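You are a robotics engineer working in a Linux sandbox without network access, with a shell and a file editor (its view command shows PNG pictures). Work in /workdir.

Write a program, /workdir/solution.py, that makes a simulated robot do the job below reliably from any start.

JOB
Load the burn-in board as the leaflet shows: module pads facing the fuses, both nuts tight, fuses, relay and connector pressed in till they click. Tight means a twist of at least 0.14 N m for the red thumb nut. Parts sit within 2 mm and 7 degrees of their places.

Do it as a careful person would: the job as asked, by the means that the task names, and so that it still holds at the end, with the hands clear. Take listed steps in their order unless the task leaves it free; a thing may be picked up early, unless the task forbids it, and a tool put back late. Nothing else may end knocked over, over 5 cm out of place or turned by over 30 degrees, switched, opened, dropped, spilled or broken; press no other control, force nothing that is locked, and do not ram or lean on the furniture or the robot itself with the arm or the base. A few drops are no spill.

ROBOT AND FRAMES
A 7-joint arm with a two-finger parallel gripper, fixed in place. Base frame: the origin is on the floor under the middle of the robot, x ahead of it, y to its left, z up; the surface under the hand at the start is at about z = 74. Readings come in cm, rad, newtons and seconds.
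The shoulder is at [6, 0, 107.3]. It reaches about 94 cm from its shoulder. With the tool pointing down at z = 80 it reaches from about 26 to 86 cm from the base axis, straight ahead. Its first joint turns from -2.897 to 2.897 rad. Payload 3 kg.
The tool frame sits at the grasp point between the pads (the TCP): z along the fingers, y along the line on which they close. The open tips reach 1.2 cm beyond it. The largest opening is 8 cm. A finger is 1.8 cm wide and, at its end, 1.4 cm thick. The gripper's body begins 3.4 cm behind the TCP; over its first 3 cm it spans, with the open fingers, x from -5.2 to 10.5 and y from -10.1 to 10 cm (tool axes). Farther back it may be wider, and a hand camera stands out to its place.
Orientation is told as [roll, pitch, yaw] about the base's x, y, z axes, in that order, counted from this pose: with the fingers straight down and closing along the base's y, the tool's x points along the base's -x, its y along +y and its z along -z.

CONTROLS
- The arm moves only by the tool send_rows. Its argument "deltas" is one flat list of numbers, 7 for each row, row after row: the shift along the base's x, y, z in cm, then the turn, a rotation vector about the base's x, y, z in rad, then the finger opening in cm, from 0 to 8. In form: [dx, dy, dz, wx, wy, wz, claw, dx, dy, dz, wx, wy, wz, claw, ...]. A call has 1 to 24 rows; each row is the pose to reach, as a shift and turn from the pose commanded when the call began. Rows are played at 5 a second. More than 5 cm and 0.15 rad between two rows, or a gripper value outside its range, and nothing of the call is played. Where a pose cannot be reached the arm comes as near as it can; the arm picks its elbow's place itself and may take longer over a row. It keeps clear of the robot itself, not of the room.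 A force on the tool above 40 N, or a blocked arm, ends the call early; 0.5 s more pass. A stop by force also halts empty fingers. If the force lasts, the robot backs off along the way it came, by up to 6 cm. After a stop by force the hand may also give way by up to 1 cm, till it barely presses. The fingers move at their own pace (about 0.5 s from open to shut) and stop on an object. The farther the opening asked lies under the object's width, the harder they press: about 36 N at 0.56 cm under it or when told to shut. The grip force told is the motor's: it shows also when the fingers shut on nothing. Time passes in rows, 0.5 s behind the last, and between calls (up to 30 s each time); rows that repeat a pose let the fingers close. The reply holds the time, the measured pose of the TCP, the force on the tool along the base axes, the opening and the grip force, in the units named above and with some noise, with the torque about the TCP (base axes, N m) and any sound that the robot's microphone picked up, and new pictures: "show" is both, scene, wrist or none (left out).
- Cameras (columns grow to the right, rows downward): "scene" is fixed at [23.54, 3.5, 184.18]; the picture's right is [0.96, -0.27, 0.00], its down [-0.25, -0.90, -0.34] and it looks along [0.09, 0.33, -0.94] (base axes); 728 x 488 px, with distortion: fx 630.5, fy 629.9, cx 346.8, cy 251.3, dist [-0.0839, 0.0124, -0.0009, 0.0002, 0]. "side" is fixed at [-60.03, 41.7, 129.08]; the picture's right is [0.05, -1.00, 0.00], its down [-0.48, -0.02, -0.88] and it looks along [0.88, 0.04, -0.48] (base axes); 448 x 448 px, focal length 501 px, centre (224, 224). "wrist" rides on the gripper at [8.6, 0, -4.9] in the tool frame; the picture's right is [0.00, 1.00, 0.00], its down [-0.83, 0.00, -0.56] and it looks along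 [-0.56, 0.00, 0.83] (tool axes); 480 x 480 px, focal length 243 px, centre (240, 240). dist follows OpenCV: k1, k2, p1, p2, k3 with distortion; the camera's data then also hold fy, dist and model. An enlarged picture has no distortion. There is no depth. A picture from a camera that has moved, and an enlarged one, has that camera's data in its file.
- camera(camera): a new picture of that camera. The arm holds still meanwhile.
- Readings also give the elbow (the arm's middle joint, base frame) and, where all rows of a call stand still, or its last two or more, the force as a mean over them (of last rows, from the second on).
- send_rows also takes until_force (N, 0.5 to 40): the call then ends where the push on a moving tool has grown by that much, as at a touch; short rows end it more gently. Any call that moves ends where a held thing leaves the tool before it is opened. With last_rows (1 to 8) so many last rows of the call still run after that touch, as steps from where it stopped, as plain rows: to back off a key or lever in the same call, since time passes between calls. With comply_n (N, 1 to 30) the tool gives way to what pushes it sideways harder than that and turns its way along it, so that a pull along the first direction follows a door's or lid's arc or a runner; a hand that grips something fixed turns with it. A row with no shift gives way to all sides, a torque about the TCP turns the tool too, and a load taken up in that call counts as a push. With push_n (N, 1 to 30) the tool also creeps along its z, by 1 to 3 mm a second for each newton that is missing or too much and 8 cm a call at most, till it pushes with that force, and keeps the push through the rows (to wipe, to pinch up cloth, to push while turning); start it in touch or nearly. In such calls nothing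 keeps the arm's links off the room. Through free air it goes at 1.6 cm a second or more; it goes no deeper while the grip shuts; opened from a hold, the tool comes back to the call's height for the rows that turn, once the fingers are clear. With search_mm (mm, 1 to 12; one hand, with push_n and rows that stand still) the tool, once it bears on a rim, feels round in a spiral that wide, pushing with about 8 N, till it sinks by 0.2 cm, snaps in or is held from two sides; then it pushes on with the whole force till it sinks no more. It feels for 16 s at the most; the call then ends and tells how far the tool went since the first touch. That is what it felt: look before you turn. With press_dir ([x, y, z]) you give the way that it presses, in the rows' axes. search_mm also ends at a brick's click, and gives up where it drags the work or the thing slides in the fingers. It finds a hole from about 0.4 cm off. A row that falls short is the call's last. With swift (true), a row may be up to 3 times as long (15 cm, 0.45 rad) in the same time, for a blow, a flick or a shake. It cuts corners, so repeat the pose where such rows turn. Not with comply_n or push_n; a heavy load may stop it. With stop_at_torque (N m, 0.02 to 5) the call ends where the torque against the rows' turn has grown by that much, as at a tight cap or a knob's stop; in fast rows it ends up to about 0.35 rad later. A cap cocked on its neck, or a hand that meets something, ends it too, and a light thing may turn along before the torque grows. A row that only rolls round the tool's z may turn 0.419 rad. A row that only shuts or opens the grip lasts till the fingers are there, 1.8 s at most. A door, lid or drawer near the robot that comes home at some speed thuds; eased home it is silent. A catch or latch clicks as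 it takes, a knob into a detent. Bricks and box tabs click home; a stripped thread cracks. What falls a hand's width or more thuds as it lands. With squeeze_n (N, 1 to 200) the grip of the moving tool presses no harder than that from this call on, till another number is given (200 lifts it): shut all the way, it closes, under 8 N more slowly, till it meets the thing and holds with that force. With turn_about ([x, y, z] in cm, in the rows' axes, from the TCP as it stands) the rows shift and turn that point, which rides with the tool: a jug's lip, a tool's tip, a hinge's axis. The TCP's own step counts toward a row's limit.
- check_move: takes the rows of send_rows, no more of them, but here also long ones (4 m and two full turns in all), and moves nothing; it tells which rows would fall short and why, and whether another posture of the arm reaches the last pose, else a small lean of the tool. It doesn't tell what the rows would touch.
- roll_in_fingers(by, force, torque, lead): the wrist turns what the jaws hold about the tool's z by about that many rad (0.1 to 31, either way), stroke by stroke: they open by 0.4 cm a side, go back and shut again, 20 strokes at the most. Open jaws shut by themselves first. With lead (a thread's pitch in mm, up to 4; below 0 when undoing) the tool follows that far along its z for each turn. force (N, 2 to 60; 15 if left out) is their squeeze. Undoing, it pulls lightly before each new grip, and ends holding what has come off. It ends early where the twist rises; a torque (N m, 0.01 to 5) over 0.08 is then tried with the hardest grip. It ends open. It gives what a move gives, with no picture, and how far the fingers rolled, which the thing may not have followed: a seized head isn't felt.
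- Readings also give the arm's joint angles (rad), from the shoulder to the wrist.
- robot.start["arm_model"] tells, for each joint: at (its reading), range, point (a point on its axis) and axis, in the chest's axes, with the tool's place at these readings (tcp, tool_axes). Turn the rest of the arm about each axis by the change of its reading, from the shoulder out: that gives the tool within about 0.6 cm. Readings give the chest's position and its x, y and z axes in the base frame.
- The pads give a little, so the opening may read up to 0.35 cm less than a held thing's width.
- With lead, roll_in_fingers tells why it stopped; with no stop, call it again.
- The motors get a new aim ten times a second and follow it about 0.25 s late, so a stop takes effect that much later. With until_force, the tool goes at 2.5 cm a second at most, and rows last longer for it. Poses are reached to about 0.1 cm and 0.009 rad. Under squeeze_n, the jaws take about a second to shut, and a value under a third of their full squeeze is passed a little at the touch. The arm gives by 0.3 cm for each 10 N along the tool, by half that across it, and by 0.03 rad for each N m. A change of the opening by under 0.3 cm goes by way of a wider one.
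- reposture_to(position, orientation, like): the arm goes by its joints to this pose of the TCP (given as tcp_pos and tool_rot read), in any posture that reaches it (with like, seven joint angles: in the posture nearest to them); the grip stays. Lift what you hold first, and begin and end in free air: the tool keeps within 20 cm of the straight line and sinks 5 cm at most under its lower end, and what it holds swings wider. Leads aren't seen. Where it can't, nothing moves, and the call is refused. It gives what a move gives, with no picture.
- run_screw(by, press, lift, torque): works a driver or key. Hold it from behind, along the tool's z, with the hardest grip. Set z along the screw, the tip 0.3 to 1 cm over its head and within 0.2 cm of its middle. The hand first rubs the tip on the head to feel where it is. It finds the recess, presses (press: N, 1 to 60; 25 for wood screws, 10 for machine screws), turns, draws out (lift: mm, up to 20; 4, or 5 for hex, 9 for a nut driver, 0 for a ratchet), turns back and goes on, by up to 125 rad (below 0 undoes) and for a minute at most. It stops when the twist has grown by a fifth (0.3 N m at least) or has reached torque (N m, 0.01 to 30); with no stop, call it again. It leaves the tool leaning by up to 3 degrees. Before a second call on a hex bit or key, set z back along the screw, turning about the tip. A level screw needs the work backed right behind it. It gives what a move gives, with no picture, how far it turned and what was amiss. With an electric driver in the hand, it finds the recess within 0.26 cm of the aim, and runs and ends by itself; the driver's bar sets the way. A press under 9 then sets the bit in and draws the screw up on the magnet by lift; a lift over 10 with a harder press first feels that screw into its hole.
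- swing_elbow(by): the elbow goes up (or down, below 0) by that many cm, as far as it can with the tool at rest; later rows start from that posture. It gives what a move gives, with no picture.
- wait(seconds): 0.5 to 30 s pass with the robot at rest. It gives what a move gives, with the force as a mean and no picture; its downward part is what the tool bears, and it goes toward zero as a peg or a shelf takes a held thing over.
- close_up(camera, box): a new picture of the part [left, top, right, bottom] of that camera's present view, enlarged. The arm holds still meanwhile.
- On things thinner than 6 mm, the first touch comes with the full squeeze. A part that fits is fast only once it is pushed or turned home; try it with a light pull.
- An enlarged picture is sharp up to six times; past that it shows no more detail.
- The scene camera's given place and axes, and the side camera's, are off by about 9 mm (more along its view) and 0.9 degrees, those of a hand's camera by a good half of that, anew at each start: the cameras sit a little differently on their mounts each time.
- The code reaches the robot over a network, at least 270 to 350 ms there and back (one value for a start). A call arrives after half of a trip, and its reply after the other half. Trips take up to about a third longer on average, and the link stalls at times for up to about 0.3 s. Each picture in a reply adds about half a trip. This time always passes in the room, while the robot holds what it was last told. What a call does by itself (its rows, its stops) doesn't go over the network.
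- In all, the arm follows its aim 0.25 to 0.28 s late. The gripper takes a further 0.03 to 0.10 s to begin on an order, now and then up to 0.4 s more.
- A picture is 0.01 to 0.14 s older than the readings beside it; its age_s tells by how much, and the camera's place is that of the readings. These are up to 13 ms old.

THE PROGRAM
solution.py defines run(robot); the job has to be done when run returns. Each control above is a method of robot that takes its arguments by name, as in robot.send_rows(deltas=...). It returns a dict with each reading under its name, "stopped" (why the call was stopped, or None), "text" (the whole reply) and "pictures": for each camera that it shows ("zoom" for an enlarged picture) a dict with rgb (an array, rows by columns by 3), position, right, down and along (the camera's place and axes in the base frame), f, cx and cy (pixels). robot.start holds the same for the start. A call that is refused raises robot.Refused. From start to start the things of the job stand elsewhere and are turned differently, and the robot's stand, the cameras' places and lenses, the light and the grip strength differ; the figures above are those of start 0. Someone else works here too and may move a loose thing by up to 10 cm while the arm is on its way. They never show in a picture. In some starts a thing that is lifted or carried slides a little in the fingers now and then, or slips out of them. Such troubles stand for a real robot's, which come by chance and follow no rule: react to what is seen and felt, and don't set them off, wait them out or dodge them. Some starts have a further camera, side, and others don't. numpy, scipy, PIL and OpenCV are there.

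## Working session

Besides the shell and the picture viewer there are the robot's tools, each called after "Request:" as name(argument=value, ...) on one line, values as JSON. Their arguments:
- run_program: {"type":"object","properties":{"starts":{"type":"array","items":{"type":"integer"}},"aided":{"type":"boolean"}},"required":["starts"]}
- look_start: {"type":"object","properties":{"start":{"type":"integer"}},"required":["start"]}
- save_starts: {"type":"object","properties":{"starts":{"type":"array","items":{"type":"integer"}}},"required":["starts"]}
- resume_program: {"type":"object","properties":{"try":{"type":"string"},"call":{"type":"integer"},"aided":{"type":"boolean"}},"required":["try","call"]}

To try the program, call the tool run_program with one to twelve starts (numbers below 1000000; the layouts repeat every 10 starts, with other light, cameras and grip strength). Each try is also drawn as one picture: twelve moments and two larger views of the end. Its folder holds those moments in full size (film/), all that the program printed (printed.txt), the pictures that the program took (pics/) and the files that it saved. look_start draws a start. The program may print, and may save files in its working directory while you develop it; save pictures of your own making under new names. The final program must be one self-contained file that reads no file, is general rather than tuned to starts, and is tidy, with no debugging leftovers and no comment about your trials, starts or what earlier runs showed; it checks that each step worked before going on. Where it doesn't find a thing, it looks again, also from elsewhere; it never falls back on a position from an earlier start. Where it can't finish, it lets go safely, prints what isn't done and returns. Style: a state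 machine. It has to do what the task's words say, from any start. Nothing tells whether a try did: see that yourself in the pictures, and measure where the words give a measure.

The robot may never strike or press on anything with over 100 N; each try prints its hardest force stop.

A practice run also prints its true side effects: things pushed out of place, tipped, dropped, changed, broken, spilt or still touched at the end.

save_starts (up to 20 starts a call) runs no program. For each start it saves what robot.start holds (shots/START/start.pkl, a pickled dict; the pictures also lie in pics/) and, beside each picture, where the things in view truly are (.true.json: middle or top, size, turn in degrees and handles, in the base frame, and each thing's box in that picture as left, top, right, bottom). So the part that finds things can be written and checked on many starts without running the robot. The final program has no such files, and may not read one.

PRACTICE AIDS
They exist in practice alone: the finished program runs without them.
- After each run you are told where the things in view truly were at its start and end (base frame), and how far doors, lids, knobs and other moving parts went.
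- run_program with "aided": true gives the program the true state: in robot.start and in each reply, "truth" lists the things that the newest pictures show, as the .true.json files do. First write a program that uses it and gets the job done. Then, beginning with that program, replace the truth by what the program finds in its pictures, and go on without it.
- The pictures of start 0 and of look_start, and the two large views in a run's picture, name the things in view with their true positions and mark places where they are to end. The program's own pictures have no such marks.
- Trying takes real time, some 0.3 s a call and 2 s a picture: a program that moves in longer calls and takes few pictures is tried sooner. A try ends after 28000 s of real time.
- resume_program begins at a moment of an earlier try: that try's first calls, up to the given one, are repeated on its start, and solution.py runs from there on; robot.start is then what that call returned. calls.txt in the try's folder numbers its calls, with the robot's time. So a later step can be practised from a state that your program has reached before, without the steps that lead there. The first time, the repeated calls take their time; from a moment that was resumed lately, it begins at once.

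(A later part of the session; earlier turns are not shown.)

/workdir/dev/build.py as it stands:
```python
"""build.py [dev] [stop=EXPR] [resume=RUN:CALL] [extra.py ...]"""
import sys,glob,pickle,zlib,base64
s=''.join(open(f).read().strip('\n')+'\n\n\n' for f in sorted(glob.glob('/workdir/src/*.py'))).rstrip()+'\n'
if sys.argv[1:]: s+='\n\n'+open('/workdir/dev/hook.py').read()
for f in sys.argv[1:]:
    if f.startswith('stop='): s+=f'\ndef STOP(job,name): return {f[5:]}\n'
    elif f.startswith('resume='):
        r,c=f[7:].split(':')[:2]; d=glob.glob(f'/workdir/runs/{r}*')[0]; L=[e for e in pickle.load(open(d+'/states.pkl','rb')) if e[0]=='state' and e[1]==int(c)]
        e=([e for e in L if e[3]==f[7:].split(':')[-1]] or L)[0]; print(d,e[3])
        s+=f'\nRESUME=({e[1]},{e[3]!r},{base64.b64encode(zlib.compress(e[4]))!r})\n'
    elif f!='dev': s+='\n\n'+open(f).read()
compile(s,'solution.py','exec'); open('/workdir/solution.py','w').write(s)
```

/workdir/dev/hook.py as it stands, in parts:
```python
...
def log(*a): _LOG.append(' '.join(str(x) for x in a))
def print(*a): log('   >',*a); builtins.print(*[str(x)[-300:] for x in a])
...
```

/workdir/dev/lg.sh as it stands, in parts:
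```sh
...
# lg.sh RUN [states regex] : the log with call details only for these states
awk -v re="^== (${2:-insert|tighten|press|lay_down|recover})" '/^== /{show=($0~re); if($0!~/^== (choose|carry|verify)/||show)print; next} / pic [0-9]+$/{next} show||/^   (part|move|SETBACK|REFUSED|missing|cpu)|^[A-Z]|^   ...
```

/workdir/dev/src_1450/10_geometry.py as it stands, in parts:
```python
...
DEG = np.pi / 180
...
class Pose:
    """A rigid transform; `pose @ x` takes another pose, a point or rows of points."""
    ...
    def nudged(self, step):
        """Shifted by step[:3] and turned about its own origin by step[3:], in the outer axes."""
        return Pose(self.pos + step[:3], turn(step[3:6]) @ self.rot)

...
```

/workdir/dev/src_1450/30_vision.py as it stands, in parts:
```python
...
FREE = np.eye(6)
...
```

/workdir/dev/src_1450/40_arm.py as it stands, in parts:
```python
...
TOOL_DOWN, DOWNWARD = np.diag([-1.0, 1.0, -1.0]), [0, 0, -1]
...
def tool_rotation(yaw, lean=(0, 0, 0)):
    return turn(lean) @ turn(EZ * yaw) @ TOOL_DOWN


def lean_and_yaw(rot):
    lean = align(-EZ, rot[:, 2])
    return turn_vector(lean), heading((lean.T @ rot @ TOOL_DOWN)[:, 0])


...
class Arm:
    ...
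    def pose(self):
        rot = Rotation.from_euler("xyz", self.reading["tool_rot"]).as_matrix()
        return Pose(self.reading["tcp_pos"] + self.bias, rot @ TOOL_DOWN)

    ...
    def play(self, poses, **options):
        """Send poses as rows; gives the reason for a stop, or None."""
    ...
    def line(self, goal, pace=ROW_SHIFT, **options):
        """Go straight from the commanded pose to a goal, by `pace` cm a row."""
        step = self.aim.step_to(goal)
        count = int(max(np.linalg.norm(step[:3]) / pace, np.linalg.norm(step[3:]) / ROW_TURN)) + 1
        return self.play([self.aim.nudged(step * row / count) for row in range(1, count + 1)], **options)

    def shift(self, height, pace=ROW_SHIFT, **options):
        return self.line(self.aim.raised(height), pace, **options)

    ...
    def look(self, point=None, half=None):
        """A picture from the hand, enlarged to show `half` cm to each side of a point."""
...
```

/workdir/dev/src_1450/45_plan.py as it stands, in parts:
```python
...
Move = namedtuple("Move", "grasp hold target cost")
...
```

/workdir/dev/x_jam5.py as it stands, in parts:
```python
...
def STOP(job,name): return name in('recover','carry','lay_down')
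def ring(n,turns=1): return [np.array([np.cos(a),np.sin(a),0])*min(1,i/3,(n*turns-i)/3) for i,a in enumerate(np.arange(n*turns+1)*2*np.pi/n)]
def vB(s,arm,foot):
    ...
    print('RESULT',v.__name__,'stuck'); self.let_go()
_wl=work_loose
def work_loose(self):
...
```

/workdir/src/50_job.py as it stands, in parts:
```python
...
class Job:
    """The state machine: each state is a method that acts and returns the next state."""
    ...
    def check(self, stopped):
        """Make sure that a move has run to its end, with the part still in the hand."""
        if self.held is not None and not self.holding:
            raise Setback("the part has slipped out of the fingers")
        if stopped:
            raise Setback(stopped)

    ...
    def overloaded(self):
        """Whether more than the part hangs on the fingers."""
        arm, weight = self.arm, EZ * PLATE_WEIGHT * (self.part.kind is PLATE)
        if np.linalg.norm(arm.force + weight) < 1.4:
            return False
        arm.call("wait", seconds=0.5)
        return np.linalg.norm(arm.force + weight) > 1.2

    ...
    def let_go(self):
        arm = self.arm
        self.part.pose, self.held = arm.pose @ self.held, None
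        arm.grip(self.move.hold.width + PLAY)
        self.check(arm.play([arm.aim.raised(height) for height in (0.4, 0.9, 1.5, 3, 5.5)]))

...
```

Request:
run_program(starts=[148,158,168,178,188,198,208,218,228,238,248,258], aided=true)

```text
start 148: the program ran to its end; ended at 94 s after 59 calls; force stops 0; side effects: none; picture: runs/041_start148/film.png
truly, at the start (base frame, cm): camera module middle [30.8, 72.3, 75.3], turned -130.0 degrees; lens hood middle [26.5, 61.2, 75.5], turned -153.0 degrees; camera module middle [13.8, 44.6, 75.8], turned -177.0 degrees; lens hood middle [30.1, 21.2, 74.9], turned -5.0 degrees; camera module middle [54.1, 38.1, 75.3], turned -46.0 degrees; lens hood middle [14.0, 33.2, 74.9], turned 34.0 degrees; camera module middle [8.2, 64.4, 75.3], turned 50.0 degrees; lens hood middle [14.9, 37.7, 74.9], turned 149.0 degrees; camera module middle [20.3, 71.1, 75.3], turned 28.0 degrees; lens hood middle [17.8, 35.9, 74.9], turned 65.0 degrees; camera module middle [21.7, 30.1, 75.3], turned -109.0 degrees; lens hood middle [7.2, 43.7, 74.9], turned -38.0 degrees; hold-down plate middle [71.5, 21.6, 76.0], turned 56.0 degrees; red thumb nut middle [54.4, 19.8, 75.2], turned -13.0 degrees; red thumb nut middle [43.5, 6.5, 74.7], turned -33.0 degrees; purple blade fuse middle [33.6, 17.2, 74.3], turned 73.0 degrees
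truly, at the end (base frame, cm): camera module middle [30.8, 72.3, 75.3], turned -130.0 degrees; lens hood middle [26.3, 61.2, 75.4], turned -153.0 degrees; camera module middle [14.0, 44.9, 75.8], turned -179.0 degrees; lens hood middle [30.1, 21.2, 74.9], turned -5.0 degrees; camera module middle [54.1, 38.1, 75.3], turned -46.0 degrees; lens hood middle [14.0, 33.2, 74.9], turned 34.0 degrees; camera module middle [8.2, 64.4, 75.3], turned 50.0 degrees; lens hood middle [14.9, 37.7, 74.9], turned 149.0 degrees; camera module middle [20.3, 71.1, 75.3], turned 28.0 degrees; lens hood middle [17.8, 35.9, 74.9], turned 65.0 degrees; camera module middle [21.7, 30.1, 75.3], turned -109.0 degrees; lens hood middle [7.2, 43.7, 74.9], turned -38.0 degrees; hold-down plate middle [71.5, 21.6, 76.0], turned 56.0 degrees; red thumb nut middle [54.4, 19.8, 75.2], turned -13.0 degrees; red thumb nut middle [43.5, 6.5, 74.7], turned -33.0 degrees; purple blade fuse middle [33.6, 17.2, 74.3], turned 73.0 degrees
RESULT slipped /workdir/runs/041_start148
hood 1: the part has slipped out of the fingers
real 106 sim 93.4 calls 59 pics 24 done 0

start 158: the program ran to its end; ended at 96 s after 60 calls; force stops 0; side effects: bi hood0 is still touched; picture: runs/041_start158/film.png
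truly, at the start (base frame, cm): camera module middle [30.8, 72.3, 75.3], turned -130.0 degrees; lens hood middle [26.5, 61.2, 75.5], turned -153.0 degrees; camera module middle [13.8, 44.6, 75.8], turned -177.0 degrees; lens hood middle [30.1, 21.2, 74.9], turned -5.0 degrees; camera module middle [54.1, 38.1, 75.3], turned -46.0 degrees; lens hood middle [14.0, 33.2, 74.9], turned 34.0 degrees; camera module middle [8.2, 64.4, 75.3], turned 50.0 degrees; lens hood middle [14.9, 37.7, 74.9], turned 149.0 degrees; camera module middle [20.3, 71.1, 75.3], turned 28.0 degrees; lens hood middle [17.8, 35.9, 74.9], turned 65.0 degrees; camera module middle [21.7, 30.1, 75.3], turned -109.0 degrees; lens hood middle [7.2, 43.7, 74.9], turned -38.0 degrees; hold-down plate middle [71.5, 21.6, 76.0], turned 56.0 degrees; red thumb nut middle [54.4, 19.8, 75.2], turned -13.0 degrees; red thumb nut middle [43.5, 6.5, 74.7], turned -33.0 degrees; purple blade fuse middle [33.6, 17.2, 74.3], turned 73.0 degrees
truly, at the end (base frame, cm): camera module middle [30.8, 72.3, 75.3], turned -130.0 degrees; lens hood middle [26.5, 61.3, 77.9], turned -154.0 degrees; camera module middle [14.0, 44.8, 75.8], turned -177.0 degrees; lens hood middle [30.1, 21.2, 74.9], turned -5.0 degrees; camera module middle [54.1, 38.1, 75.3], turned -46.0 degrees; lens hood middle [14.0, 33.2, 74.9], turned 34.0 degrees; camera module middle [8.2, 64.4, 75.3], turned 50.0 degrees; lens hood middle [14.9, 37.7, 74.9], turned 149.0 degrees; camera module middle [20.3, 71.1, 75.3], turned 28.0 degrees; lens hood middle [17.8, 35.9, 74.9], turned 65.0 degrees; camera module middle [21.7, 30.1, 75.3], turned -109.0 degrees; lens hood middle [7.2, 43.7, 74.9], turned -38.0 degrees; hold-down plate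 middle [71.5, 21.6, 76.0], turned 56.0 degrees; red thumb nut middle [54.4, 19.8, 75.2], turned -13.0 degrees; red thumb nut middle [43.5, 6.5, 74.7], turned -33.0 degrees; purple blade fuse middle [33.6, 17.2, 74.3], turned 73.0 degrees
RESULT vT free in round 2 w 1.43
real 115 sim 95.2 calls 60 pics 25 done 0

start 168: the program ran to its end; ended at 108 s after 63 calls; force stops 0; side effects: none; picture: runs/041_start168/film.png
truly, at the start (base frame, cm): camera module middle [30.8, 72.3, 75.3], turned -130.0 degrees; lens hood middle [26.5, 61.2, 75.5], turned -153.0 degrees; camera module middle [13.8, 44.6, 75.8], turned -177.0 degrees; lens hood middle [30.1, 21.2, 74.9], turned -5.0 degrees; camera module middle [54.1, 38.1, 75.3], turned -46.0 degrees; lens hood middle [14.0, 33.2, 74.9], turned 34.0 degrees; camera module middle [8.2, 64.4, 75.3], turned 50.0 degrees; lens hood middle [14.9, 37.7, 74.9], turned 149.0 degrees; camera module middle [20.3, 71.1, 75.3], turned 28.0 degrees; lens hood middle [17.8, 35.9, 74.9], turned 65.0 degrees; camera module middle [21.7, 30.1, 75.3], turned -109.0 degrees; lens hood middle [7.2, 43.7, 74.9], turned -38.0 degrees; hold-down plate middle [71.5, 21.5, 76.0], turned 56.0 degrees; red thumb nut middle [54.4, 19.8, 75.2], turned -13.0 degrees; red thumb nut middle [43.5, 6.5, 74.7], turned -33.0 degrees; purple blade fuse middle [33.6, 17.2, 74.3], turned 73.0 degrees
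truly, at the end (base frame, cm): camera module middle [30.8, 72.3, 75.3], turned -130.0 degrees; lens hood middle [26.0, 58.4, 75.4], turned -156.0 degrees; camera module middle [12.6, 42.6, 75.8], turned 180.0 degrees; lens hood middle [30.1, 21.2, 74.9], turned -5.0 degrees; camera module middle [54.1, 38.1, 75.3], turned -46.0 degrees; lens hood middle [14.0, 33.2, 74.9], turned 34.0 degrees; camera module middle [8.2, 64.4, 75.3], turned 50.0 degrees; lens hood middle [13.4, 36.2, 74.9], turned 141.0 degrees; camera module middle [20.3, 71.1, 75.3], turned 28.0 degrees; lens hood middle [18.0, 35.5, 74.9], turned 70.0 degrees; camera module middle [21.7, 30.1, 75.3], turned -109.0 degrees; lens hood middle [6.9, 43.4, 74.9], turned -42.0 degrees; hold-down plate middle [71.5, 21.5, 76.0], turned 56.0 degrees; red thumb nut middle [54.4, 19.8, 75.2], turned -13.0 degrees; red thumb nut middle [43.5, 6.5, 74.7], turned -33.0 degrees; purple blade fuse middle [33.6, 17.2, 74.3], turned 73.0 degrees
RESULT slipped /workdir/runs/041_start168
hood 1: the part has slipped out of the fingers
real 124 sim 108.0 calls 63 pics 24 done 0

start 178: the program ran to its end; ended at 120 s after 68 calls; force stops 0; side effects: bi hood0 is still touched; picture: runs/041_start178/film.png
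truly, at the start (base frame, cm): camera module middle [30.8, 72.3, 75.3], turned -130.0 degrees; lens hood middle [26.5, 61.2, 75.5], turned -153.0 degrees; camera module middle [13.8, 44.6, 75.8], turned -177.0 degrees; lens hood middle [30.1, 21.2, 74.9], turned -5.0 degrees; camera module middle [54.1, 38.1, 75.3], turned -46.0 degrees; lens hood middle [14.0, 33.2, 74.9], turned 34.0 degrees; camera module middle [8.2, 64.4, 75.3], turned 50.0 degrees; lens hood middle [14.9, 37.7, 74.9], turned 149.0 degrees; camera module middle [20.3, 71.1, 75.3], turned 28.0 degrees; lens hood middle [17.8, 35.9, 74.9], turned 65.0 degrees; camera module middle [21.7, 30.1, 75.3], turned -109.0 degrees; lens hood middle [7.2, 43.7, 74.9], turned -38.0 degrees; hold-down plate middle [71.5, 21.5, 76.0], turned 56.0 degrees; red thumb nut middle [54.4, 19.8, 75.2], turned -13.0 degrees; red thumb nut middle [43.5, 6.5, 74.7], turned -33.0 degrees; purple blade fuse middle [33.6, 17.2, 74.3], turned 73.0 degrees
truly, at the end (base frame, cm): camera module middle [30.8, 72.3, 75.3], turned -130.0 degrees; lens hood middle [26.4, 60.6, 77.8], turned -159.0 degrees; camera module middle [13.0, 44.9, 75.8], turned 176.0 degrees; lens hood middle [30.1, 21.2, 74.9], turned -5.0 degrees; camera module middle [54.1, 38.1, 75.3], turned -46.0 degrees; lens hood middle [14.0, 33.2, 74.9], turned 34.0 degrees; camera module middle [8.2, 64.4, 75.3], turned 50.0 degrees; lens hood middle [14.4, 37.3, 74.9], turned 148.0 degrees; camera module middle [20.3, 71.1, 75.3], turned 28.0 degrees; lens hood middle [17.8, 35.9, 74.9], turned 65.0 degrees; camera module middle [21.7, 30.1, 75.3], turned -109.0 degrees; lens hood middle [7.2, 43.7, 74.9], turned -38.0 degrees; hold-down plate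 middle [71.5, 21.5, 76.0], turned 56.0 degrees; red thumb nut middle [54.4, 19.8, 75.2], turned -13.0 degrees; red thumb nut middle [43.5, 6.5, 74.7], turned -33.0 degrees; purple blade fuse middle [33.6, 17.2, 74.3], turned 73.0 degrees
RESULT vC free in round 4 w 1.37
real 120 sim 119.5 calls 68 pics 25 done 0

start 188: the program ran to its end; ended at 95 s after 59 calls; force stops 1, the hardest at 40 N; side effects: none; picture: runs/041_start188/film.png
truly, at the start (base frame, cm): camera module middle [30.8, 72.3, 75.3], turned -130.0 degrees; lens hood middle [26.5, 61.2, 75.5], turned -153.0 degrees; camera module middle [13.8, 44.6, 75.8], turned -177.0 degrees; lens hood middle [30.1, 21.2, 74.9], turned -5.0 degrees; camera module middle [54.1, 38.1, 75.3], turned -46.0 degrees; lens hood middle [14.0, 33.2, 74.9], turned 34.0 degrees; camera module middle [8.2, 64.4, 75.3], turned 50.0 degrees; lens hood middle [14.9, 37.7, 74.9], turned 149.0 degrees; camera module middle [20.3, 71.1, 75.3], turned 28.0 degrees; lens hood middle [17.8, 35.9, 74.9], turned 65.0 degrees; camera module middle [21.7, 30.1, 75.3], turned -109.0 degrees; lens hood middle [7.2, 43.7, 74.9], turned -38.0 degrees; hold-down plate middle [71.5, 21.5, 76.0], turned 56.0 degrees; red thumb nut middle [54.4, 19.8, 75.2], turned -13.0 degrees; red thumb nut middle [43.5, 6.5, 74.7], turned -33.0 degrees; purple blade fuse middle [33.6, 17.2, 74.3], turned 73.0 degrees
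truly, at the end (base frame, cm): camera module middle [30.8, 72.3, 75.3], turned -130.0 degrees; lens hood middle [26.8, 61.1, 75.5], turned -152.0 degrees; camera module middle [14.2, 44.8, 75.8], turned -178.0 degrees; lens hood middle [30.1, 21.2, 74.9], turned -5.0 degrees; camera module middle [54.1, 38.1, 75.3], turned -46.0 degrees; lens hood middle [14.0, 33.2, 74.9], turned 34.0 degrees; camera module middle [8.2, 64.4, 75.3], turned 50.0 degrees; lens hood middle [14.9, 37.7, 74.9], turned 149.0 degrees; camera module middle [20.3, 71.1, 75.3], turned 28.0 degrees; lens hood middle [17.8, 35.9, 74.9], turned 65.0 degrees; camera module middle [21.7, 30.1, 75.3], turned -109.0 degrees; lens hood middle [7.2, 43.7, 74.9], turned -38.0 degrees; hold-down plate middle [71.5, 21.5, 76.0], turned 56.0 degrees; red thumb nut middle [54.4, 19.8, 75.2], turned -13.0 degrees; red thumb nut middle [43.5, 6.5, 74.7], turned -33.0 degrees; purple blade fuse middle [33.6, 17.2, 74.3], turned 73.0 degrees
RESULT slipped /workdir/runs/041_start188
hood 1: the part has slipped out of the fingers
real 118 sim 94.4 calls 59 pics 24 done 0

start 198: the program ran to its end; ended at 102 s after 60 calls; force stops 0; side effects: bi hood0 is still touched; picture: runs/041_start198/film.png
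truly, at the start (base frame, cm): camera module middle [30.8, 72.3, 75.3], turned -130.0 degrees; lens hood middle [26.5, 61.2, 75.5], turned -153.0 degrees; camera module middle [13.8, 44.6, 75.8], turned -177.0 degrees; lens hood middle [30.1, 21.2, 74.9], turned -5.0 degrees; camera module middle [54.1, 38.1, 75.3], turned -46.0 degrees; lens hood middle [14.0, 33.2, 74.9], turned 34.0 degrees; camera module middle [8.2, 64.4, 75.3], turned 50.0 degrees; lens hood middle [14.9, 37.7, 74.9], turned 149.0 degrees; camera module middle [20.3, 71.1, 75.3], turned 28.0 degrees; lens hood middle [17.8, 35.9, 74.9], turned 65.0 degrees; camera module middle [21.7, 30.1, 75.3], turned -109.0 degrees; lens hood middle [7.2, 43.7, 74.9], turned -38.0 degrees; hold-down plate middle [71.5, 21.6, 76.0], turned 56.0 degrees; red thumb nut middle [54.4, 19.8, 75.2], turned -13.0 degrees; red thumb nut middle [43.5, 6.5, 74.7], turned -33.0 degrees; purple blade fuse middle [33.6, 17.2, 74.3], turned 73.0 degrees
truly, at the end (base frame, cm): camera module middle [30.8, 72.3, 75.3], turned -130.0 degrees; lens hood middle [26.6, 61.3, 77.9], turned -149.0 degrees; camera module middle [14.0, 44.7, 75.8], turned -177.0 degrees; lens hood middle [30.1, 21.2, 74.9], turned -5.0 degrees; camera module middle [54.1, 38.1, 75.3], turned -46.0 degrees; lens hood middle [14.0, 33.2, 74.9], turned 34.0 degrees; camera module middle [8.2, 64.4, 75.3], turned 50.0 degrees; lens hood middle [14.9, 37.7, 74.9], turned 149.0 degrees; camera module middle [20.3, 71.1, 75.3], turned 28.0 degrees; lens hood middle [17.8, 35.9, 74.9], turned 65.0 degrees; camera module middle [21.7, 30.1, 75.3], turned -109.0 degrees; lens hood middle [7.2, 43.7, 74.9], turned -38.0 degrees; hold-down plate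 middle [71.5, 21.6, 76.0], turned 56.0 degrees; red thumb nut middle [54.4, 19.8, 75.2], turned -13.0 degrees; red thumb nut middle [43.5, 6.5, 74.7], turned -33.0 degrees; purple blade fuse middle [33.6, 17.2, 74.3], turned 73.0 degrees
RESULT vT free in round 2 w 1.42
real 105 sim 101.3 calls 60 pics 25 done 0

start 208: the program ran to its end; ended at 119 s after 66 calls; force stops 0; side effects: bi hood0 is still touched; picture: runs/041_start208/film.png
truly, at the start (base frame, cm): camera module middle [30.8, 72.3, 75.3], turned -130.0 degrees; lens hood middle [26.5, 61.2, 75.5], turned -153.0 degrees; camera module middle [13.8, 44.6, 75.8], turned -177.0 degrees; lens hood middle [30.1, 21.2, 74.9], turned -5.0 degrees; camera module middle [54.1, 38.1, 75.3], turned -46.0 degrees; lens hood middle [14.0, 33.2, 74.9], turned 34.0 degrees; camera module middle [8.2, 64.4, 75.3], turned 50.0 degrees; lens hood middle [14.9, 37.7, 74.9], turned 149.0 degrees; camera module middle [20.3, 71.1, 75.3], turned 28.0 degrees; lens hood middle [17.8, 35.9, 74.9], turned 65.0 degrees; camera module middle [21.7, 30.1, 75.3], turned -109.0 degrees; lens hood middle [7.2, 43.7, 74.9], turned -38.0 degrees; hold-down plate middle [71.5, 21.5, 76.0], turned 56.0 degrees; red thumb nut middle [54.4, 19.8, 75.2], turned -13.0 degrees; red thumb nut middle [43.5, 6.5, 74.7], turned -33.0 degrees; purple blade fuse middle [33.6, 17.2, 74.3], turned 73.0 degrees
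truly, at the end (base frame, cm): camera module middle [30.8, 72.3, 75.3], turned -130.0 degrees; lens hood middle [26.5, 59.7, 77.9], turned -143.0 degrees; camera module middle [13.5, 43.7, 75.8], turned -178.0 degrees; lens hood middle [30.1, 21.2, 74.9], turned -5.0 degrees; camera module middle [54.1, 38.1, 75.3], turned -46.0 degrees; lens hood middle [14.0, 33.2, 74.9], turned 34.0 degrees; camera module middle [8.2, 64.4, 75.3], turned 50.0 degrees; lens hood middle [14.5, 37.3, 74.9], turned 147.0 degrees; camera module middle [20.3, 71.1, 75.3], turned 28.0 degrees; lens hood middle [18.0, 35.6, 74.9], turned 68.0 degrees; camera module middle [21.7, 30.1, 75.3], turned -109.0 degrees; lens hood middle [7.2, 43.7, 74.9], turned -38.0 degrees; hold-down plate middle [71.5, 21.5, 76.0], turned 56.0 degrees; red thumb nut middle [54.4, 19.8, 75.2], turned -13.0 degrees; red thumb nut middle [43.5, 6.5, 74.7], turned -33.0 degrees; purple blade fuse middle [33.6, 17.2, 74.3], turned 73.0 degrees
RESULT vB free in round 3 w 1.39
real 129 sim 118.0 calls 66 pics 25 done 0

start 218: the program ran to its end; ended at 125 s after 72 calls; force stops 1, the hardest at 40 N; side effects: none; picture: runs/041_start218/film.png
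truly, at the start (base frame, cm): camera module middle [30.8, 72.3, 75.3], turned -130.0 degrees; lens hood middle [26.5, 61.2, 75.5], turned -153.0 degrees; camera module middle [13.8, 44.6, 75.8], turned -177.0 degrees; lens hood middle [30.1, 21.2, 74.9], turned -5.0 degrees; camera module middle [54.1, 38.1, 75.3], turned -46.0 degrees; lens hood middle [14.0, 33.2, 74.9], turned 34.0 degrees; camera module middle [8.2, 64.4, 75.3], turned 50.0 degrees; lens hood middle [14.9, 37.7, 74.9], turned 149.0 degrees; camera module middle [20.3, 71.1, 75.3], turned 28.0 degrees; lens hood middle [17.8, 35.9, 74.9], turned 65.0 degrees; camera module middle [21.7, 30.1, 75.3], turned -109.0 degrees; lens hood middle [7.2, 43.7, 74.9], turned -38.0 degrees; hold-down plate middle [71.5, 21.6, 76.0], turned 56.0 degrees; red thumb nut middle [54.4, 19.8, 75.2], turned -13.0 degrees; red thumb nut middle [43.5, 6.5, 74.7], turned -33.0 degrees; purple blade fuse middle [33.6, 17.2, 74.3], turned 73.0 degrees
truly, at the end (base frame, cm): camera module middle [30.8, 72.3, 75.3], turned -130.0 degrees; lens hood middle [26.1, 59.1, 75.5], turned -175.0 degrees; camera module middle [10.8, 48.9, 75.8], turned 149.0 degrees; lens hood middle [30.1, 21.2, 74.9], turned -5.0 degrees; camera module middle [54.1, 38.1, 75.3], turned -46.0 degrees; lens hood middle [14.0, 33.2, 74.9], turned 34.0 degrees; camera module middle [8.2, 64.4, 75.3], turned 50.0 degrees; lens hood middle [14.0, 36.9, 74.9], turned 149.0 degrees; camera module middle [20.3, 71.1, 75.3], turned 28.0 degrees; lens hood middle [17.8, 35.9, 74.9], turned 65.0 degrees; camera module middle [21.7, 30.1, 75.3], turned -109.0 degrees; lens hood middle [6.1, 43.1, 74.9], turned -31.0 degrees; hold-down plate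 middle [71.5, 21.6, 76.0], turned 56.0 degrees; red thumb nut middle [54.4, 19.8, 75.2], turned -13.0 degrees; red thumb nut middle [43.5, 6.5, 74.7], turned -33.0 degrees; purple blade fuse middle [33.6, 17.2, 74.3], turned 73.0 degrees
RESULT slipped /workdir/runs/041_start218
hood 1: the part has slipped out of the fingers
real 138 sim 124.9 calls 72 pics 24 done 0

start 228: the program ran to its end; ended at 85 s after 51 calls; force stops 0; side effects: none; picture: runs/041_start228/film.png
truly, at the start (base frame, cm): camera module middle [30.8, 72.3, 75.3], turned -130.0 degrees; lens hood middle [26.5, 61.2, 75.5], turned -153.0 degrees; camera module middle [13.8, 44.6, 75.8], turned -177.0 degrees; lens hood middle [30.1, 21.2, 74.9], turned -5.0 degrees; camera module middle [54.1, 38.1, 75.3], turned -46.0 degrees; lens hood middle [14.0, 33.2, 74.9], turned 34.0 degrees; camera module middle [8.2, 64.4, 75.3], turned 50.0 degrees; lens hood middle [14.9, 37.7, 74.9], turned 149.0 degrees; camera module middle [20.3, 71.1, 75.3], turned 28.0 degrees; lens hood middle [17.8, 35.9, 74.9], turned 65.0 degrees; camera module middle [21.7, 30.1, 75.3], turned -109.0 degrees; lens hood middle [7.2, 43.7, 74.9], turned -38.0 degrees; hold-down plate middle [71.5, 21.5, 76.0], turned 56.0 degrees; red thumb nut middle [54.4, 19.8, 75.2], turned -13.0 degrees; red thumb nut middle [43.5, 6.5, 74.7], turned -33.0 degrees; purple blade fuse middle [33.6, 17.2, 74.3], turned 73.0 degrees
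truly, at the end (base frame, cm): camera module middle [30.8, 72.3, 75.3], turned -130.0 degrees; lens hood middle [27.2, 61.1, 75.4], turned -154.0 degrees; camera module middle [14.4, 45.2, 75.8], turned -180.0 degrees; lens hood middle [30.1, 21.2, 74.9], turned -5.0 degrees; camera module middle [54.1, 38.1, 75.3], turned -46.0 degrees; lens hood middle [14.0, 33.2, 74.9], turned 34.0 degrees; camera module middle [8.2, 64.4, 75.3], turned 50.0 degrees; lens hood middle [14.9, 37.7, 74.9], turned 149.0 degrees; camera module middle [20.3, 71.1, 75.3], turned 28.0 degrees; lens hood middle [17.8, 35.9, 74.9], turned 65.0 degrees; camera module middle [21.7, 30.1, 75.3], turned -109.0 degrees; lens hood middle [7.2, 43.7, 74.9], turned -38.0 degrees; hold-down plate middle [71.5, 21.5, 76.0], turned 56.0 degrees; red thumb nut middle [54.4, 19.8, 75.2], turned -13.0 degrees; red thumb nut middle [43.5, 6.5, 74.7], turned -33.0 degrees; purple blade fuse middle [33.6, 17.2, 74.3], turned 73.0 degrees
RESULT slipped /workdir/runs/041_start228
hood 1: the part has slipped out of the fingers
real 106 sim 85.0 calls 51 pics 24 done 0

start 238: the program ran to its end; ended at 81 s after 53 calls; force stops 0; side effects: none; picture: runs/041_start238/film.png
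truly, at the start (base frame, cm): camera module middle [30.8, 72.3, 75.3], turned -130.0 degrees; lens hood middle [26.5, 61.2, 75.5], turned -153.0 degrees; camera module middle [13.8, 44.6, 75.8], turned -177.0 degrees; lens hood middle [30.1, 21.2, 74.9], turned -5.0 degrees; camera module middle [54.1, 38.1, 75.3], turned -46.0 degrees; lens hood middle [14.0, 33.2, 74.9], turned 34.0 degrees; camera module middle [8.2, 64.4, 75.3], turned 50.0 degrees; lens hood middle [14.9, 37.7, 74.9], turned 149.0 degrees; camera module middle [20.3, 71.1, 75.3], turned 28.0 degrees; lens hood middle [17.8, 35.9, 74.9], turned 65.0 degrees; camera module middle [21.7, 30.1, 75.3], turned -109.0 degrees; lens hood middle [7.2, 43.7, 74.9], turned -38.0 degrees; hold-down plate middle [71.5, 21.5, 76.0], turned 56.0 degrees; red thumb nut middle [54.4, 19.8, 75.2], turned -13.0 degrees; red thumb nut middle [43.5, 6.5, 74.7], turned -33.0 degrees; purple blade fuse middle [33.6, 17.2, 74.3], turned 73.0 degrees
truly, at the end (base frame, cm): camera module middle [30.8, 72.3, 75.3], turned -130.0 degrees; lens hood middle [26.7, 61.1, 75.4], turned -153.0 degrees; camera module middle [14.3, 44.8, 75.8], turned -178.0 degrees; lens hood middle [30.1, 21.2, 74.9], turned -5.0 degrees; camera module middle [54.1, 38.1, 75.3], turned -46.0 degrees; lens hood middle [14.0, 33.2, 74.9], turned 34.0 degrees; camera module middle [8.2, 64.4, 75.3], turned 50.0 degrees; lens hood middle [14.9, 37.7, 74.9], turned 149.0 degrees; camera module middle [20.3, 71.1, 75.3], turned 28.0 degrees; lens hood middle [17.8, 35.9, 74.9], turned 65.0 degrees; camera module middle [21.7, 30.1, 75.3], turned -109.0 degrees; lens hood middle [7.2, 43.7, 74.9], turned -38.0 degrees; hold-down plate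 middle [71.5, 21.5, 76.0], turned 56.0 degrees; red thumb nut middle [54.4, 19.8, 75.2], turned -13.0 degrees; red thumb nut middle [43.5, 6.5, 74.7], turned -33.0 degrees; purple blade fuse middle [33.6, 17.2, 74.3], turned 73.0 degrees
RESULT slipped /workdir/runs/041_start238
hood 1: the part has slipped out of the fingers
real 84 sim 80.7 calls 53 pics 24 done 0

start 248: the program ran to its end; ended at 116 s after 64 calls; force stops 0; side effects: none; picture: runs/041_start248/film.png
truly, at the start (base frame, cm): camera module middle [30.8, 72.3, 75.3], turned -130.0 degrees; lens hood middle [26.5, 61.2, 75.5], turned -153.0 degrees; camera module middle [13.8, 44.6, 75.8], turned -177.0 degrees; lens hood middle [30.1, 21.2, 74.9], turned -5.0 degrees; camera module middle [54.1, 38.1, 75.3], turned -46.0 degrees; lens hood middle [14.0, 33.2, 74.9], turned 34.0 degrees; camera module middle [8.2, 64.4, 75.3], turned 50.0 degrees; lens hood middle [14.9, 37.7, 74.9], turned 149.0 degrees; camera module middle [20.3, 71.1, 75.3], turned 28.0 degrees; lens hood middle [17.8, 35.9, 74.9], turned 65.0 degrees; camera module middle [21.7, 30.1, 75.3], turned -109.0 degrees; lens hood middle [7.2, 43.7, 74.9], turned -38.0 degrees; hold-down plate middle [71.5, 21.6, 76.0], turned 56.0 degrees; red thumb nut middle [54.4, 19.8, 75.2], turned -13.0 degrees; red thumb nut middle [43.5, 6.5, 74.7], turned -33.0 degrees; purple blade fuse middle [33.6, 17.2, 74.3], turned 73.0 degrees
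truly, at the end (base frame, cm): camera module middle [30.8, 72.3, 75.3], turned -130.0 degrees; lens hood middle [25.9, 58.0, 75.4], turned -156.0 degrees; camera module middle [12.3, 42.2, 75.8], turned 180.0 degrees; lens hood middle [30.1, 21.2, 74.9], turned -5.0 degrees; camera module middle [54.1, 38.1, 75.3], turned -46.0 degrees; lens hood middle [14.0, 33.2, 74.9], turned 34.0 degrees; camera module middle [8.2, 64.4, 75.3], turned 50.0 degrees; lens hood middle [13.1, 36.0, 74.9], turned 137.0 degrees; camera module middle [20.3, 71.1, 75.3], turned 28.0 degrees; lens hood middle [18.1, 35.4, 74.9], turned 72.0 degrees; camera module middle [21.7, 30.1, 75.3], turned -109.0 degrees; lens hood middle [6.6, 43.1, 74.9], turned -44.0 degrees; hold-down plate middle [71.5, 21.6, 76.0], turned 56.0 degrees; red thumb nut middle [54.4, 19.8, 75.2], turned -13.0 degrees; red thumb nut middle [43.5, 6.5, 74.7], turned -33.0 degrees; purple blade fuse middle [33.6, 17.2, 74.3], turned 73.0 degrees
RESULT slipped /workdir/runs/041_start248
hood 1: the part has slipped out of the fingers
real 128 sim 116.0 calls 64 pics 24 done 0

start 258: the program ran to its end; ended at 126 s after 73 calls; force stops 0; side effects: bi hood0 is still touched; picture: runs/041_start258/film.png
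truly, at the start (base frame, cm): camera module middle [30.8, 72.3, 75.3], turned -130.0 degrees; lens hood middle [26.5, 61.2, 75.5], turned -153.0 degrees; camera module middle [13.8, 44.6, 75.8], turned -177.0 degrees; lens hood middle [30.1, 21.2, 74.9], turned -5.0 degrees; camera module middle [54.1, 38.1, 75.3], turned -46.0 degrees; lens hood middle [14.0, 33.2, 74.9], turned 34.0 degrees; camera module middle [8.2, 64.4, 75.3], turned 50.0 degrees; lens hood middle [14.9, 37.7, 74.9], turned 149.0 degrees; camera module middle [20.3, 71.1, 75.3], turned 28.0 degrees; lens hood middle [17.8, 35.9, 74.9], turned 65.0 degrees; camera module middle [21.7, 30.1, 75.3], turned -109.0 degrees; lens hood middle [7.2, 43.7, 74.9], turned -38.0 degrees; hold-down plate middle [71.5, 21.6, 76.0], turned 56.0 degrees; red thumb nut middle [54.4, 19.8, 75.2], turned -13.0 degrees; red thumb nut middle [43.5, 6.5, 74.7], turned -33.0 degrees; purple blade fuse middle [33.6, 17.2, 74.3], turned 73.0 degrees
truly, at the end (base frame, cm): camera module middle [30.8, 72.3, 75.3], turned -130.0 degrees; lens hood middle [26.4, 60.6, 77.8], turned -162.0 degrees; camera module middle [12.7, 45.4, 75.8], turned 173.0 degrees; lens hood middle [30.1, 21.2, 74.9], turned -5.0 degrees; camera module middle [54.1, 38.1, 75.3], turned -46.0 degrees; lens hood middle [14.0, 33.2, 74.9], turned 34.0 degrees; camera module middle [8.2, 64.4, 75.3], turned 50.0 degrees; lens hood middle [14.1, 37.0, 74.9], turned 149.0 degrees; camera module middle [20.3, 71.1, 75.3], turned 28.0 degrees; lens hood middle [17.8, 35.9, 74.9], turned 65.0 degrees; camera module middle [21.7, 30.1, 75.3], turned -109.0 degrees; lens hood middle [7.2, 43.7, 74.9], turned -38.0 degrees; hold-down plate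 middle [71.5, 21.6, 76.0], turned 56.0 degrees; red thumb nut middle [54.4, 19.8, 75.2], turned -13.0 degrees; red thumb nut middle [43.5, 6.5, 74.7], turned -33.0 degrees; purple blade fuse middle [33.6, 17.2, 74.3], turned 73.0 degrees
RESULT vC free in round 5 w 1.38
real 135 sim 125.7 calls 73 pics 25 done 0
```

```bash
cd /workdir; for s in 158 198 238; do echo "--- $s"; sed -n '/== work_loose/,$p' runs/041_start$s/log.txt | grep -v " pic " | sed "s/\[0.0, 0.0, 0.0\]//; s/, /,/g; s/stopped in row//; s/{'until_force': \([0-9]*\)}/u\1/; s/  */ /g" | cut -c1-170; done
```

```text
--- 158
== work_loose @44 hood 1 w88
 45 t68 r4 [0.02,-0.02,-1.93] u8 -> [-26.43,8.94,0.88] F [0.1,0.6,-2.5] w 1.45 T [0.1,0.08,0.04] H [26.6,61.2,75.5] y-153.0 t1
 47 t70 r2 [0.0,0.0,0.6] -> [-26.49,8.89,1.45] F [-0.6,-0.8,-3.0] w 1.42 T [-0.03,0.08,-0.04] H [26.5,61.2,76.0] y-153.0 t1
 48 t75 r20 -> [-26.5,8.88,1.41] F [0.6,1.3,-1.2] w 1.42 T [-0.04,0.12,0.16] H [26.5,61.4,75.8] y-152.0 t4
 49 t77 r5 -> [-26.46,8.78,1.41] F [-0.3,0.0,-2.2] w 1.42 T [0.05,0.01,-0.03] H [26.5,61.3,75.8] y-152.0 t5
 50 t78 r4 [0.0,0.0,-1.0] u6 -> [-26.48,8.86,1.19] F [0.5,0.5,0.7] w 1.42 T [-0.01,0.05,0.08] 4: TOUCH H [26.5,61.4,75.5] y-152.0 t5
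 51 t80 r3 [0.0,0.0,0.7] -> [-26.39,8.91,1.8] F [0.3,1.1,-1.8] w 1.42 T [0.03,0.14,0.07] H [26.6,61.3,76.1] y-153.0 t4
 52 t81 wait {'seconds': 0.5} -> [-26.42,8.89,1.75] F [0.1,0.6,-3.0] w 1.43 T [-0.04,-0.18,-0.06] H [26.6,61.3,76.0] y-150.0 t5
 53 t83 r4 [0.0,0.0,-1.0] u6 -> [-26.51,8.95,1.45] F [0.8,-0.6,2.2] w 1.42 T [0.04,0.04,0.03] 4: TOUCH H [26.6,61.4,75.7] y-150.0 t7
 54 t84 r2 [0.0,0.0,0.6] -> [-26.48,8.88,1.87] F [-0.1,-0.8,0.4] w 1.42 T [-0.02,-0.02,-0.02] H [26.5,61.3,76.2] y-150.0 t7
 55 t89 r20 -> [-26.45,8.78,1.84] F [0.5,-0.4,-0.5] w 1.42 T [-0.01,-0.01,-0.02] H [26.5,61.2,76.1] y-142.0 t7
 56 t91 r5 -> [-26.44,8.9,1.88] F [0.6,-1.1,0.3] w 1.44 T [0.01,-0.01,0.01] H [26.6,61.3,76.2] y-155.0 t7
 57 t92 r4 [0.0,0.0,-1.0] u6 -> [-26.54,8.83,1.45] F [0.8,-0.5,0.5] w 1.43 T [-0.05,-0.01,-0.01] 4: TOUCH H [26.5,61.4,75.7] y-154.0 t7
 58 t94 r3 [0.0,0.0,0.7] -> [-26.55,8.82,2.12] F [-0.6,0.7,-0.2] w 1.43 T [0.02,-0.02,-0.01] H [26.5,61.3,76.4] y-154.0 t7
 59 t95 r3 [0.0,0.0,1.5] -> [-26.53,8.77,3.58] F [-0.6,-0.3,0.6] w 1.43 T [-0.01,-0.02,0.01] H [26.5,61.3,77.9] y-154.0 t8
 > RESULT vT free in round 2 w 1.43
 > real 115 sim 95.2 calls 60 pics 25 done 0
--- 198
== work_loose @44 hood 1 w79
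 45 t74 r4 [0.0,0.0,-1.97] u8 -> [-26.56,8.99,1.03] F [-0.5,-0.1,-1.0] w 1.42 T [0.06,0.07,0.04] H [26.6,61.2,75.5] y-153.0 t1
 47 t75 r2 [0.0,0.0,0.6] -> [-26.57,8.95,1.62] F [0.1,0.4,-2.6] w 1.42 T [0.11,0.11,0.0] H [26.5,61.2,76.1] y-153.0 t1
 48 t80 r20 -> [-26.57,8.91,1.64] F [-0.6,0.4,-2.9] w 1.43 T [-0.02,0.03,0.02] H [26.5,61.2,76.0] y-153.0 t4
 49 t82 r5 -> [-26.6,8.93,1.63] F [-0.8,-0.6,-2.2] w 1.41 T [0.03,0.05,-0.09] H [26.5,61.3,76.0] y-152.0 t4
 50 t84 r4 [0.0,0.0,-1.0] u6 -> [-26.54,8.99,1.23] F [-0.1,0.8,-2.0] w 1.41 T [0.03,0.11,-0.09] 4: TOUCH H [26.6,61.3,75.5] y-152.0 t5
 51 t85 r3 [0.0,0.0,0.7] -> [-26.58,8.95,1.87] F [-1.2,0.5,-3.9] w 1.45 T [-0.03,-0.17,-0.05] H [26.6,61.2,76.1] y-151.0 t5
 52 t87 wait {'seconds': 0.5} -> [-26.61,8.95,1.88] F [-0.4,-0.2,-3.2] w 1.45 T [-0.12,-0.14,-0.09] H [26.5,61.3,76.2] y-151.0 t5
 53 t88 r4 [0.0,0.0,-1.0] u6 -> [-26.55,8.98,1.51] F [-0.3,0.6,-0.7] w 1.43 T [-0.01,0.01,-0.01] 4: TOUCH H [26.6,61.3,75.8] y-150.0 t2
 54 t90 r2 [0.0,0.0,0.6] -> [-26.56,9.0,2.04] F [-0.5,0.8,0.8] w 1.43 T [-0.02,-0.02,0.01] H [26.6,61.3,76.3] y-150.0 t2
 55 t95 r20 -> [-26.53,8.99,2.04] F [0.6,-0.0,0.1] w 1.43 T [-0.02,-0.02,-0.01] H [26.6,61.2,76.3] y-142.0 t2
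 56 t96 r5 -> [-26.57,8.95,2.03] F [-0.1,-0.4,0.5] w 1.43 T [-0.01,0.0,0.0] H [26.5,61.2,76.3] y-150.0 t1
 57 t98 r4 [0.0,0.0,-1.0] u6 -> [-26.57,8.96,1.37] F [-0.1,0.0,0.9] w 1.42 T [0.05,0.0,0.02] 4: TOUCH H [26.6,61.2,75.7] y-149.0 t0
 58 t100 r3 [0.0,0.0,0.7] -> [-26.57,8.98,2.11] F [0.3,0.4,-0.7] w 1.42 T [0.02,0.03,0.02] H [26.6,61.3,76.4] y-149.0 t1
 59 t101 r3 [0.0,0.0,1.5] -> [-26.59,8.97,3.62] F [0.1,0.4,0.7] w 1.42 T [0.01,-0.02,-0.04] H [26.6,61.3,77.9] y-149.0 t1
 > RESULT vT free in round 2 w 1.42
 > real 105 sim 101.3 calls 60 pics 25 done 0
--- 238
== work_loose @47 hood 1 w74
 48 t71 r4 [0.09,0.01,-1.82] u8 -> [-26.42,9.07,1.08] F [-0.0,1.6,-3.1] w 1.34 T [-0.01,0.02,0.02] H [26.6,61.2,75.6] y-153.0 t1
 50 t73 r2 [0.0,0.0,0.6] -> [-26.49,9.05,1.7] F [-0.4,0.1,-2.2] w 1.34 T [-0.04,0.12,0.02] H [26.5,61.2,76.2] y-153.0 t1
 51 t78 r20 -> [-26.5,9.02,1.84] F [-0.4,1.0,-0.1] w 0.0 T [0.0,0.01,-0.05] 20: the held thing left the tool H [26.7,61.1,75.4] y-153.0 t1
 52 t79 r4 [0.0,0.0,-1.0] u6 -> [-26.5,9.07,1.29] F [-1.3,-0.4,0.6] w 0.0 T [-0.02,-0.02,-0.01] 4: TOUCH H [26.7,61.1,75.4] y-153.0 t1
 53 t81 r3 [0.0,0.0,0.7] -> [-26.54,9.0,1.99] F [0.3,-0.3,-0.8] w 0.0 T [0.01,0.02,-0.01] H [26.7,61.1,75.4] y-153.0 t1
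 > RESULT slipped /workdir/runs/041_start238
 SETBACK the part has slipped out of the fingers
 > hood 1: the part has slipped out of the fingers
== recover @53 hood 1 w84
 > real 84 sim 80.7 calls 53 pics 24 done 0
```

```bash
cd /workdir; python3 - <<'EOF'
s=open('dev/x_jam5.py').read()
i=s.index('def ring'); j=s.index('_wl=work_loose')
s=s[:i]+'''K=int(re.findall(r'start(\\d+)',os.getcwd())[-1])//10 if 'start' in os.getcwd() else 0
_ch=Job.choose
def choose(self):
    r=_ch(self)
    if r: self.move=Move(Pose(rot=self.part.pose.rot.T@tool_rotation((45+(K//2%6)*25-50)*DEG)),None,None,0)
    return r
Job.choose=choose
def twist(arm,amp,n,per=8,**o):
    b=arm.aim; return arm.play([b.nudged(FREE[5]*a) for a in amp*np.sin(np.arange(1,n*per+1)*2*np.pi/per)],**o)
def work_loose(self):
    arm=self.arm; v=K%2
    arm.line(self.taken_at,0.5,until_force=8); arm.look(arm.pose@(0,0,1.5),5); log('VARIANT',v,'yaw',round(lean_and_yaw(arm.pose.rot)[1]/DEG))
    for r in range(10):
        if v==0: twist(arm,.25,2,push_n=5,press_dir=DOWNWARD)
        elif r%2==0: twist(arm,.25,3,push_n=7,press_dir=DOWNWARD)
        arm.shift(.7,.3)
        self.check(twist(arm,.2,2) if v==0 else twist(arm,.1,4,4))
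        for _ in range(2):
            arm.shift(-1.2,.3,until_force=6); self.check(arm.shift(.7,.3))
            if not self.overloaded():
                arm.shift(1.5,.7); arm.look(arm.pose@(0,0,1.5),5); print('RESULT',v,'free in round',r+1,'w',arm.width); return None
        arm.shift(-1.2,.3,until_force=6)
    print('RESULT',v,'stuck'); self.let_go()
'''+s[j:]
open('dev/x_jam6.py','w').write(s)
EOF
python3 dev/build.py dev/x_jam6.py
```

```text
(no output)
```

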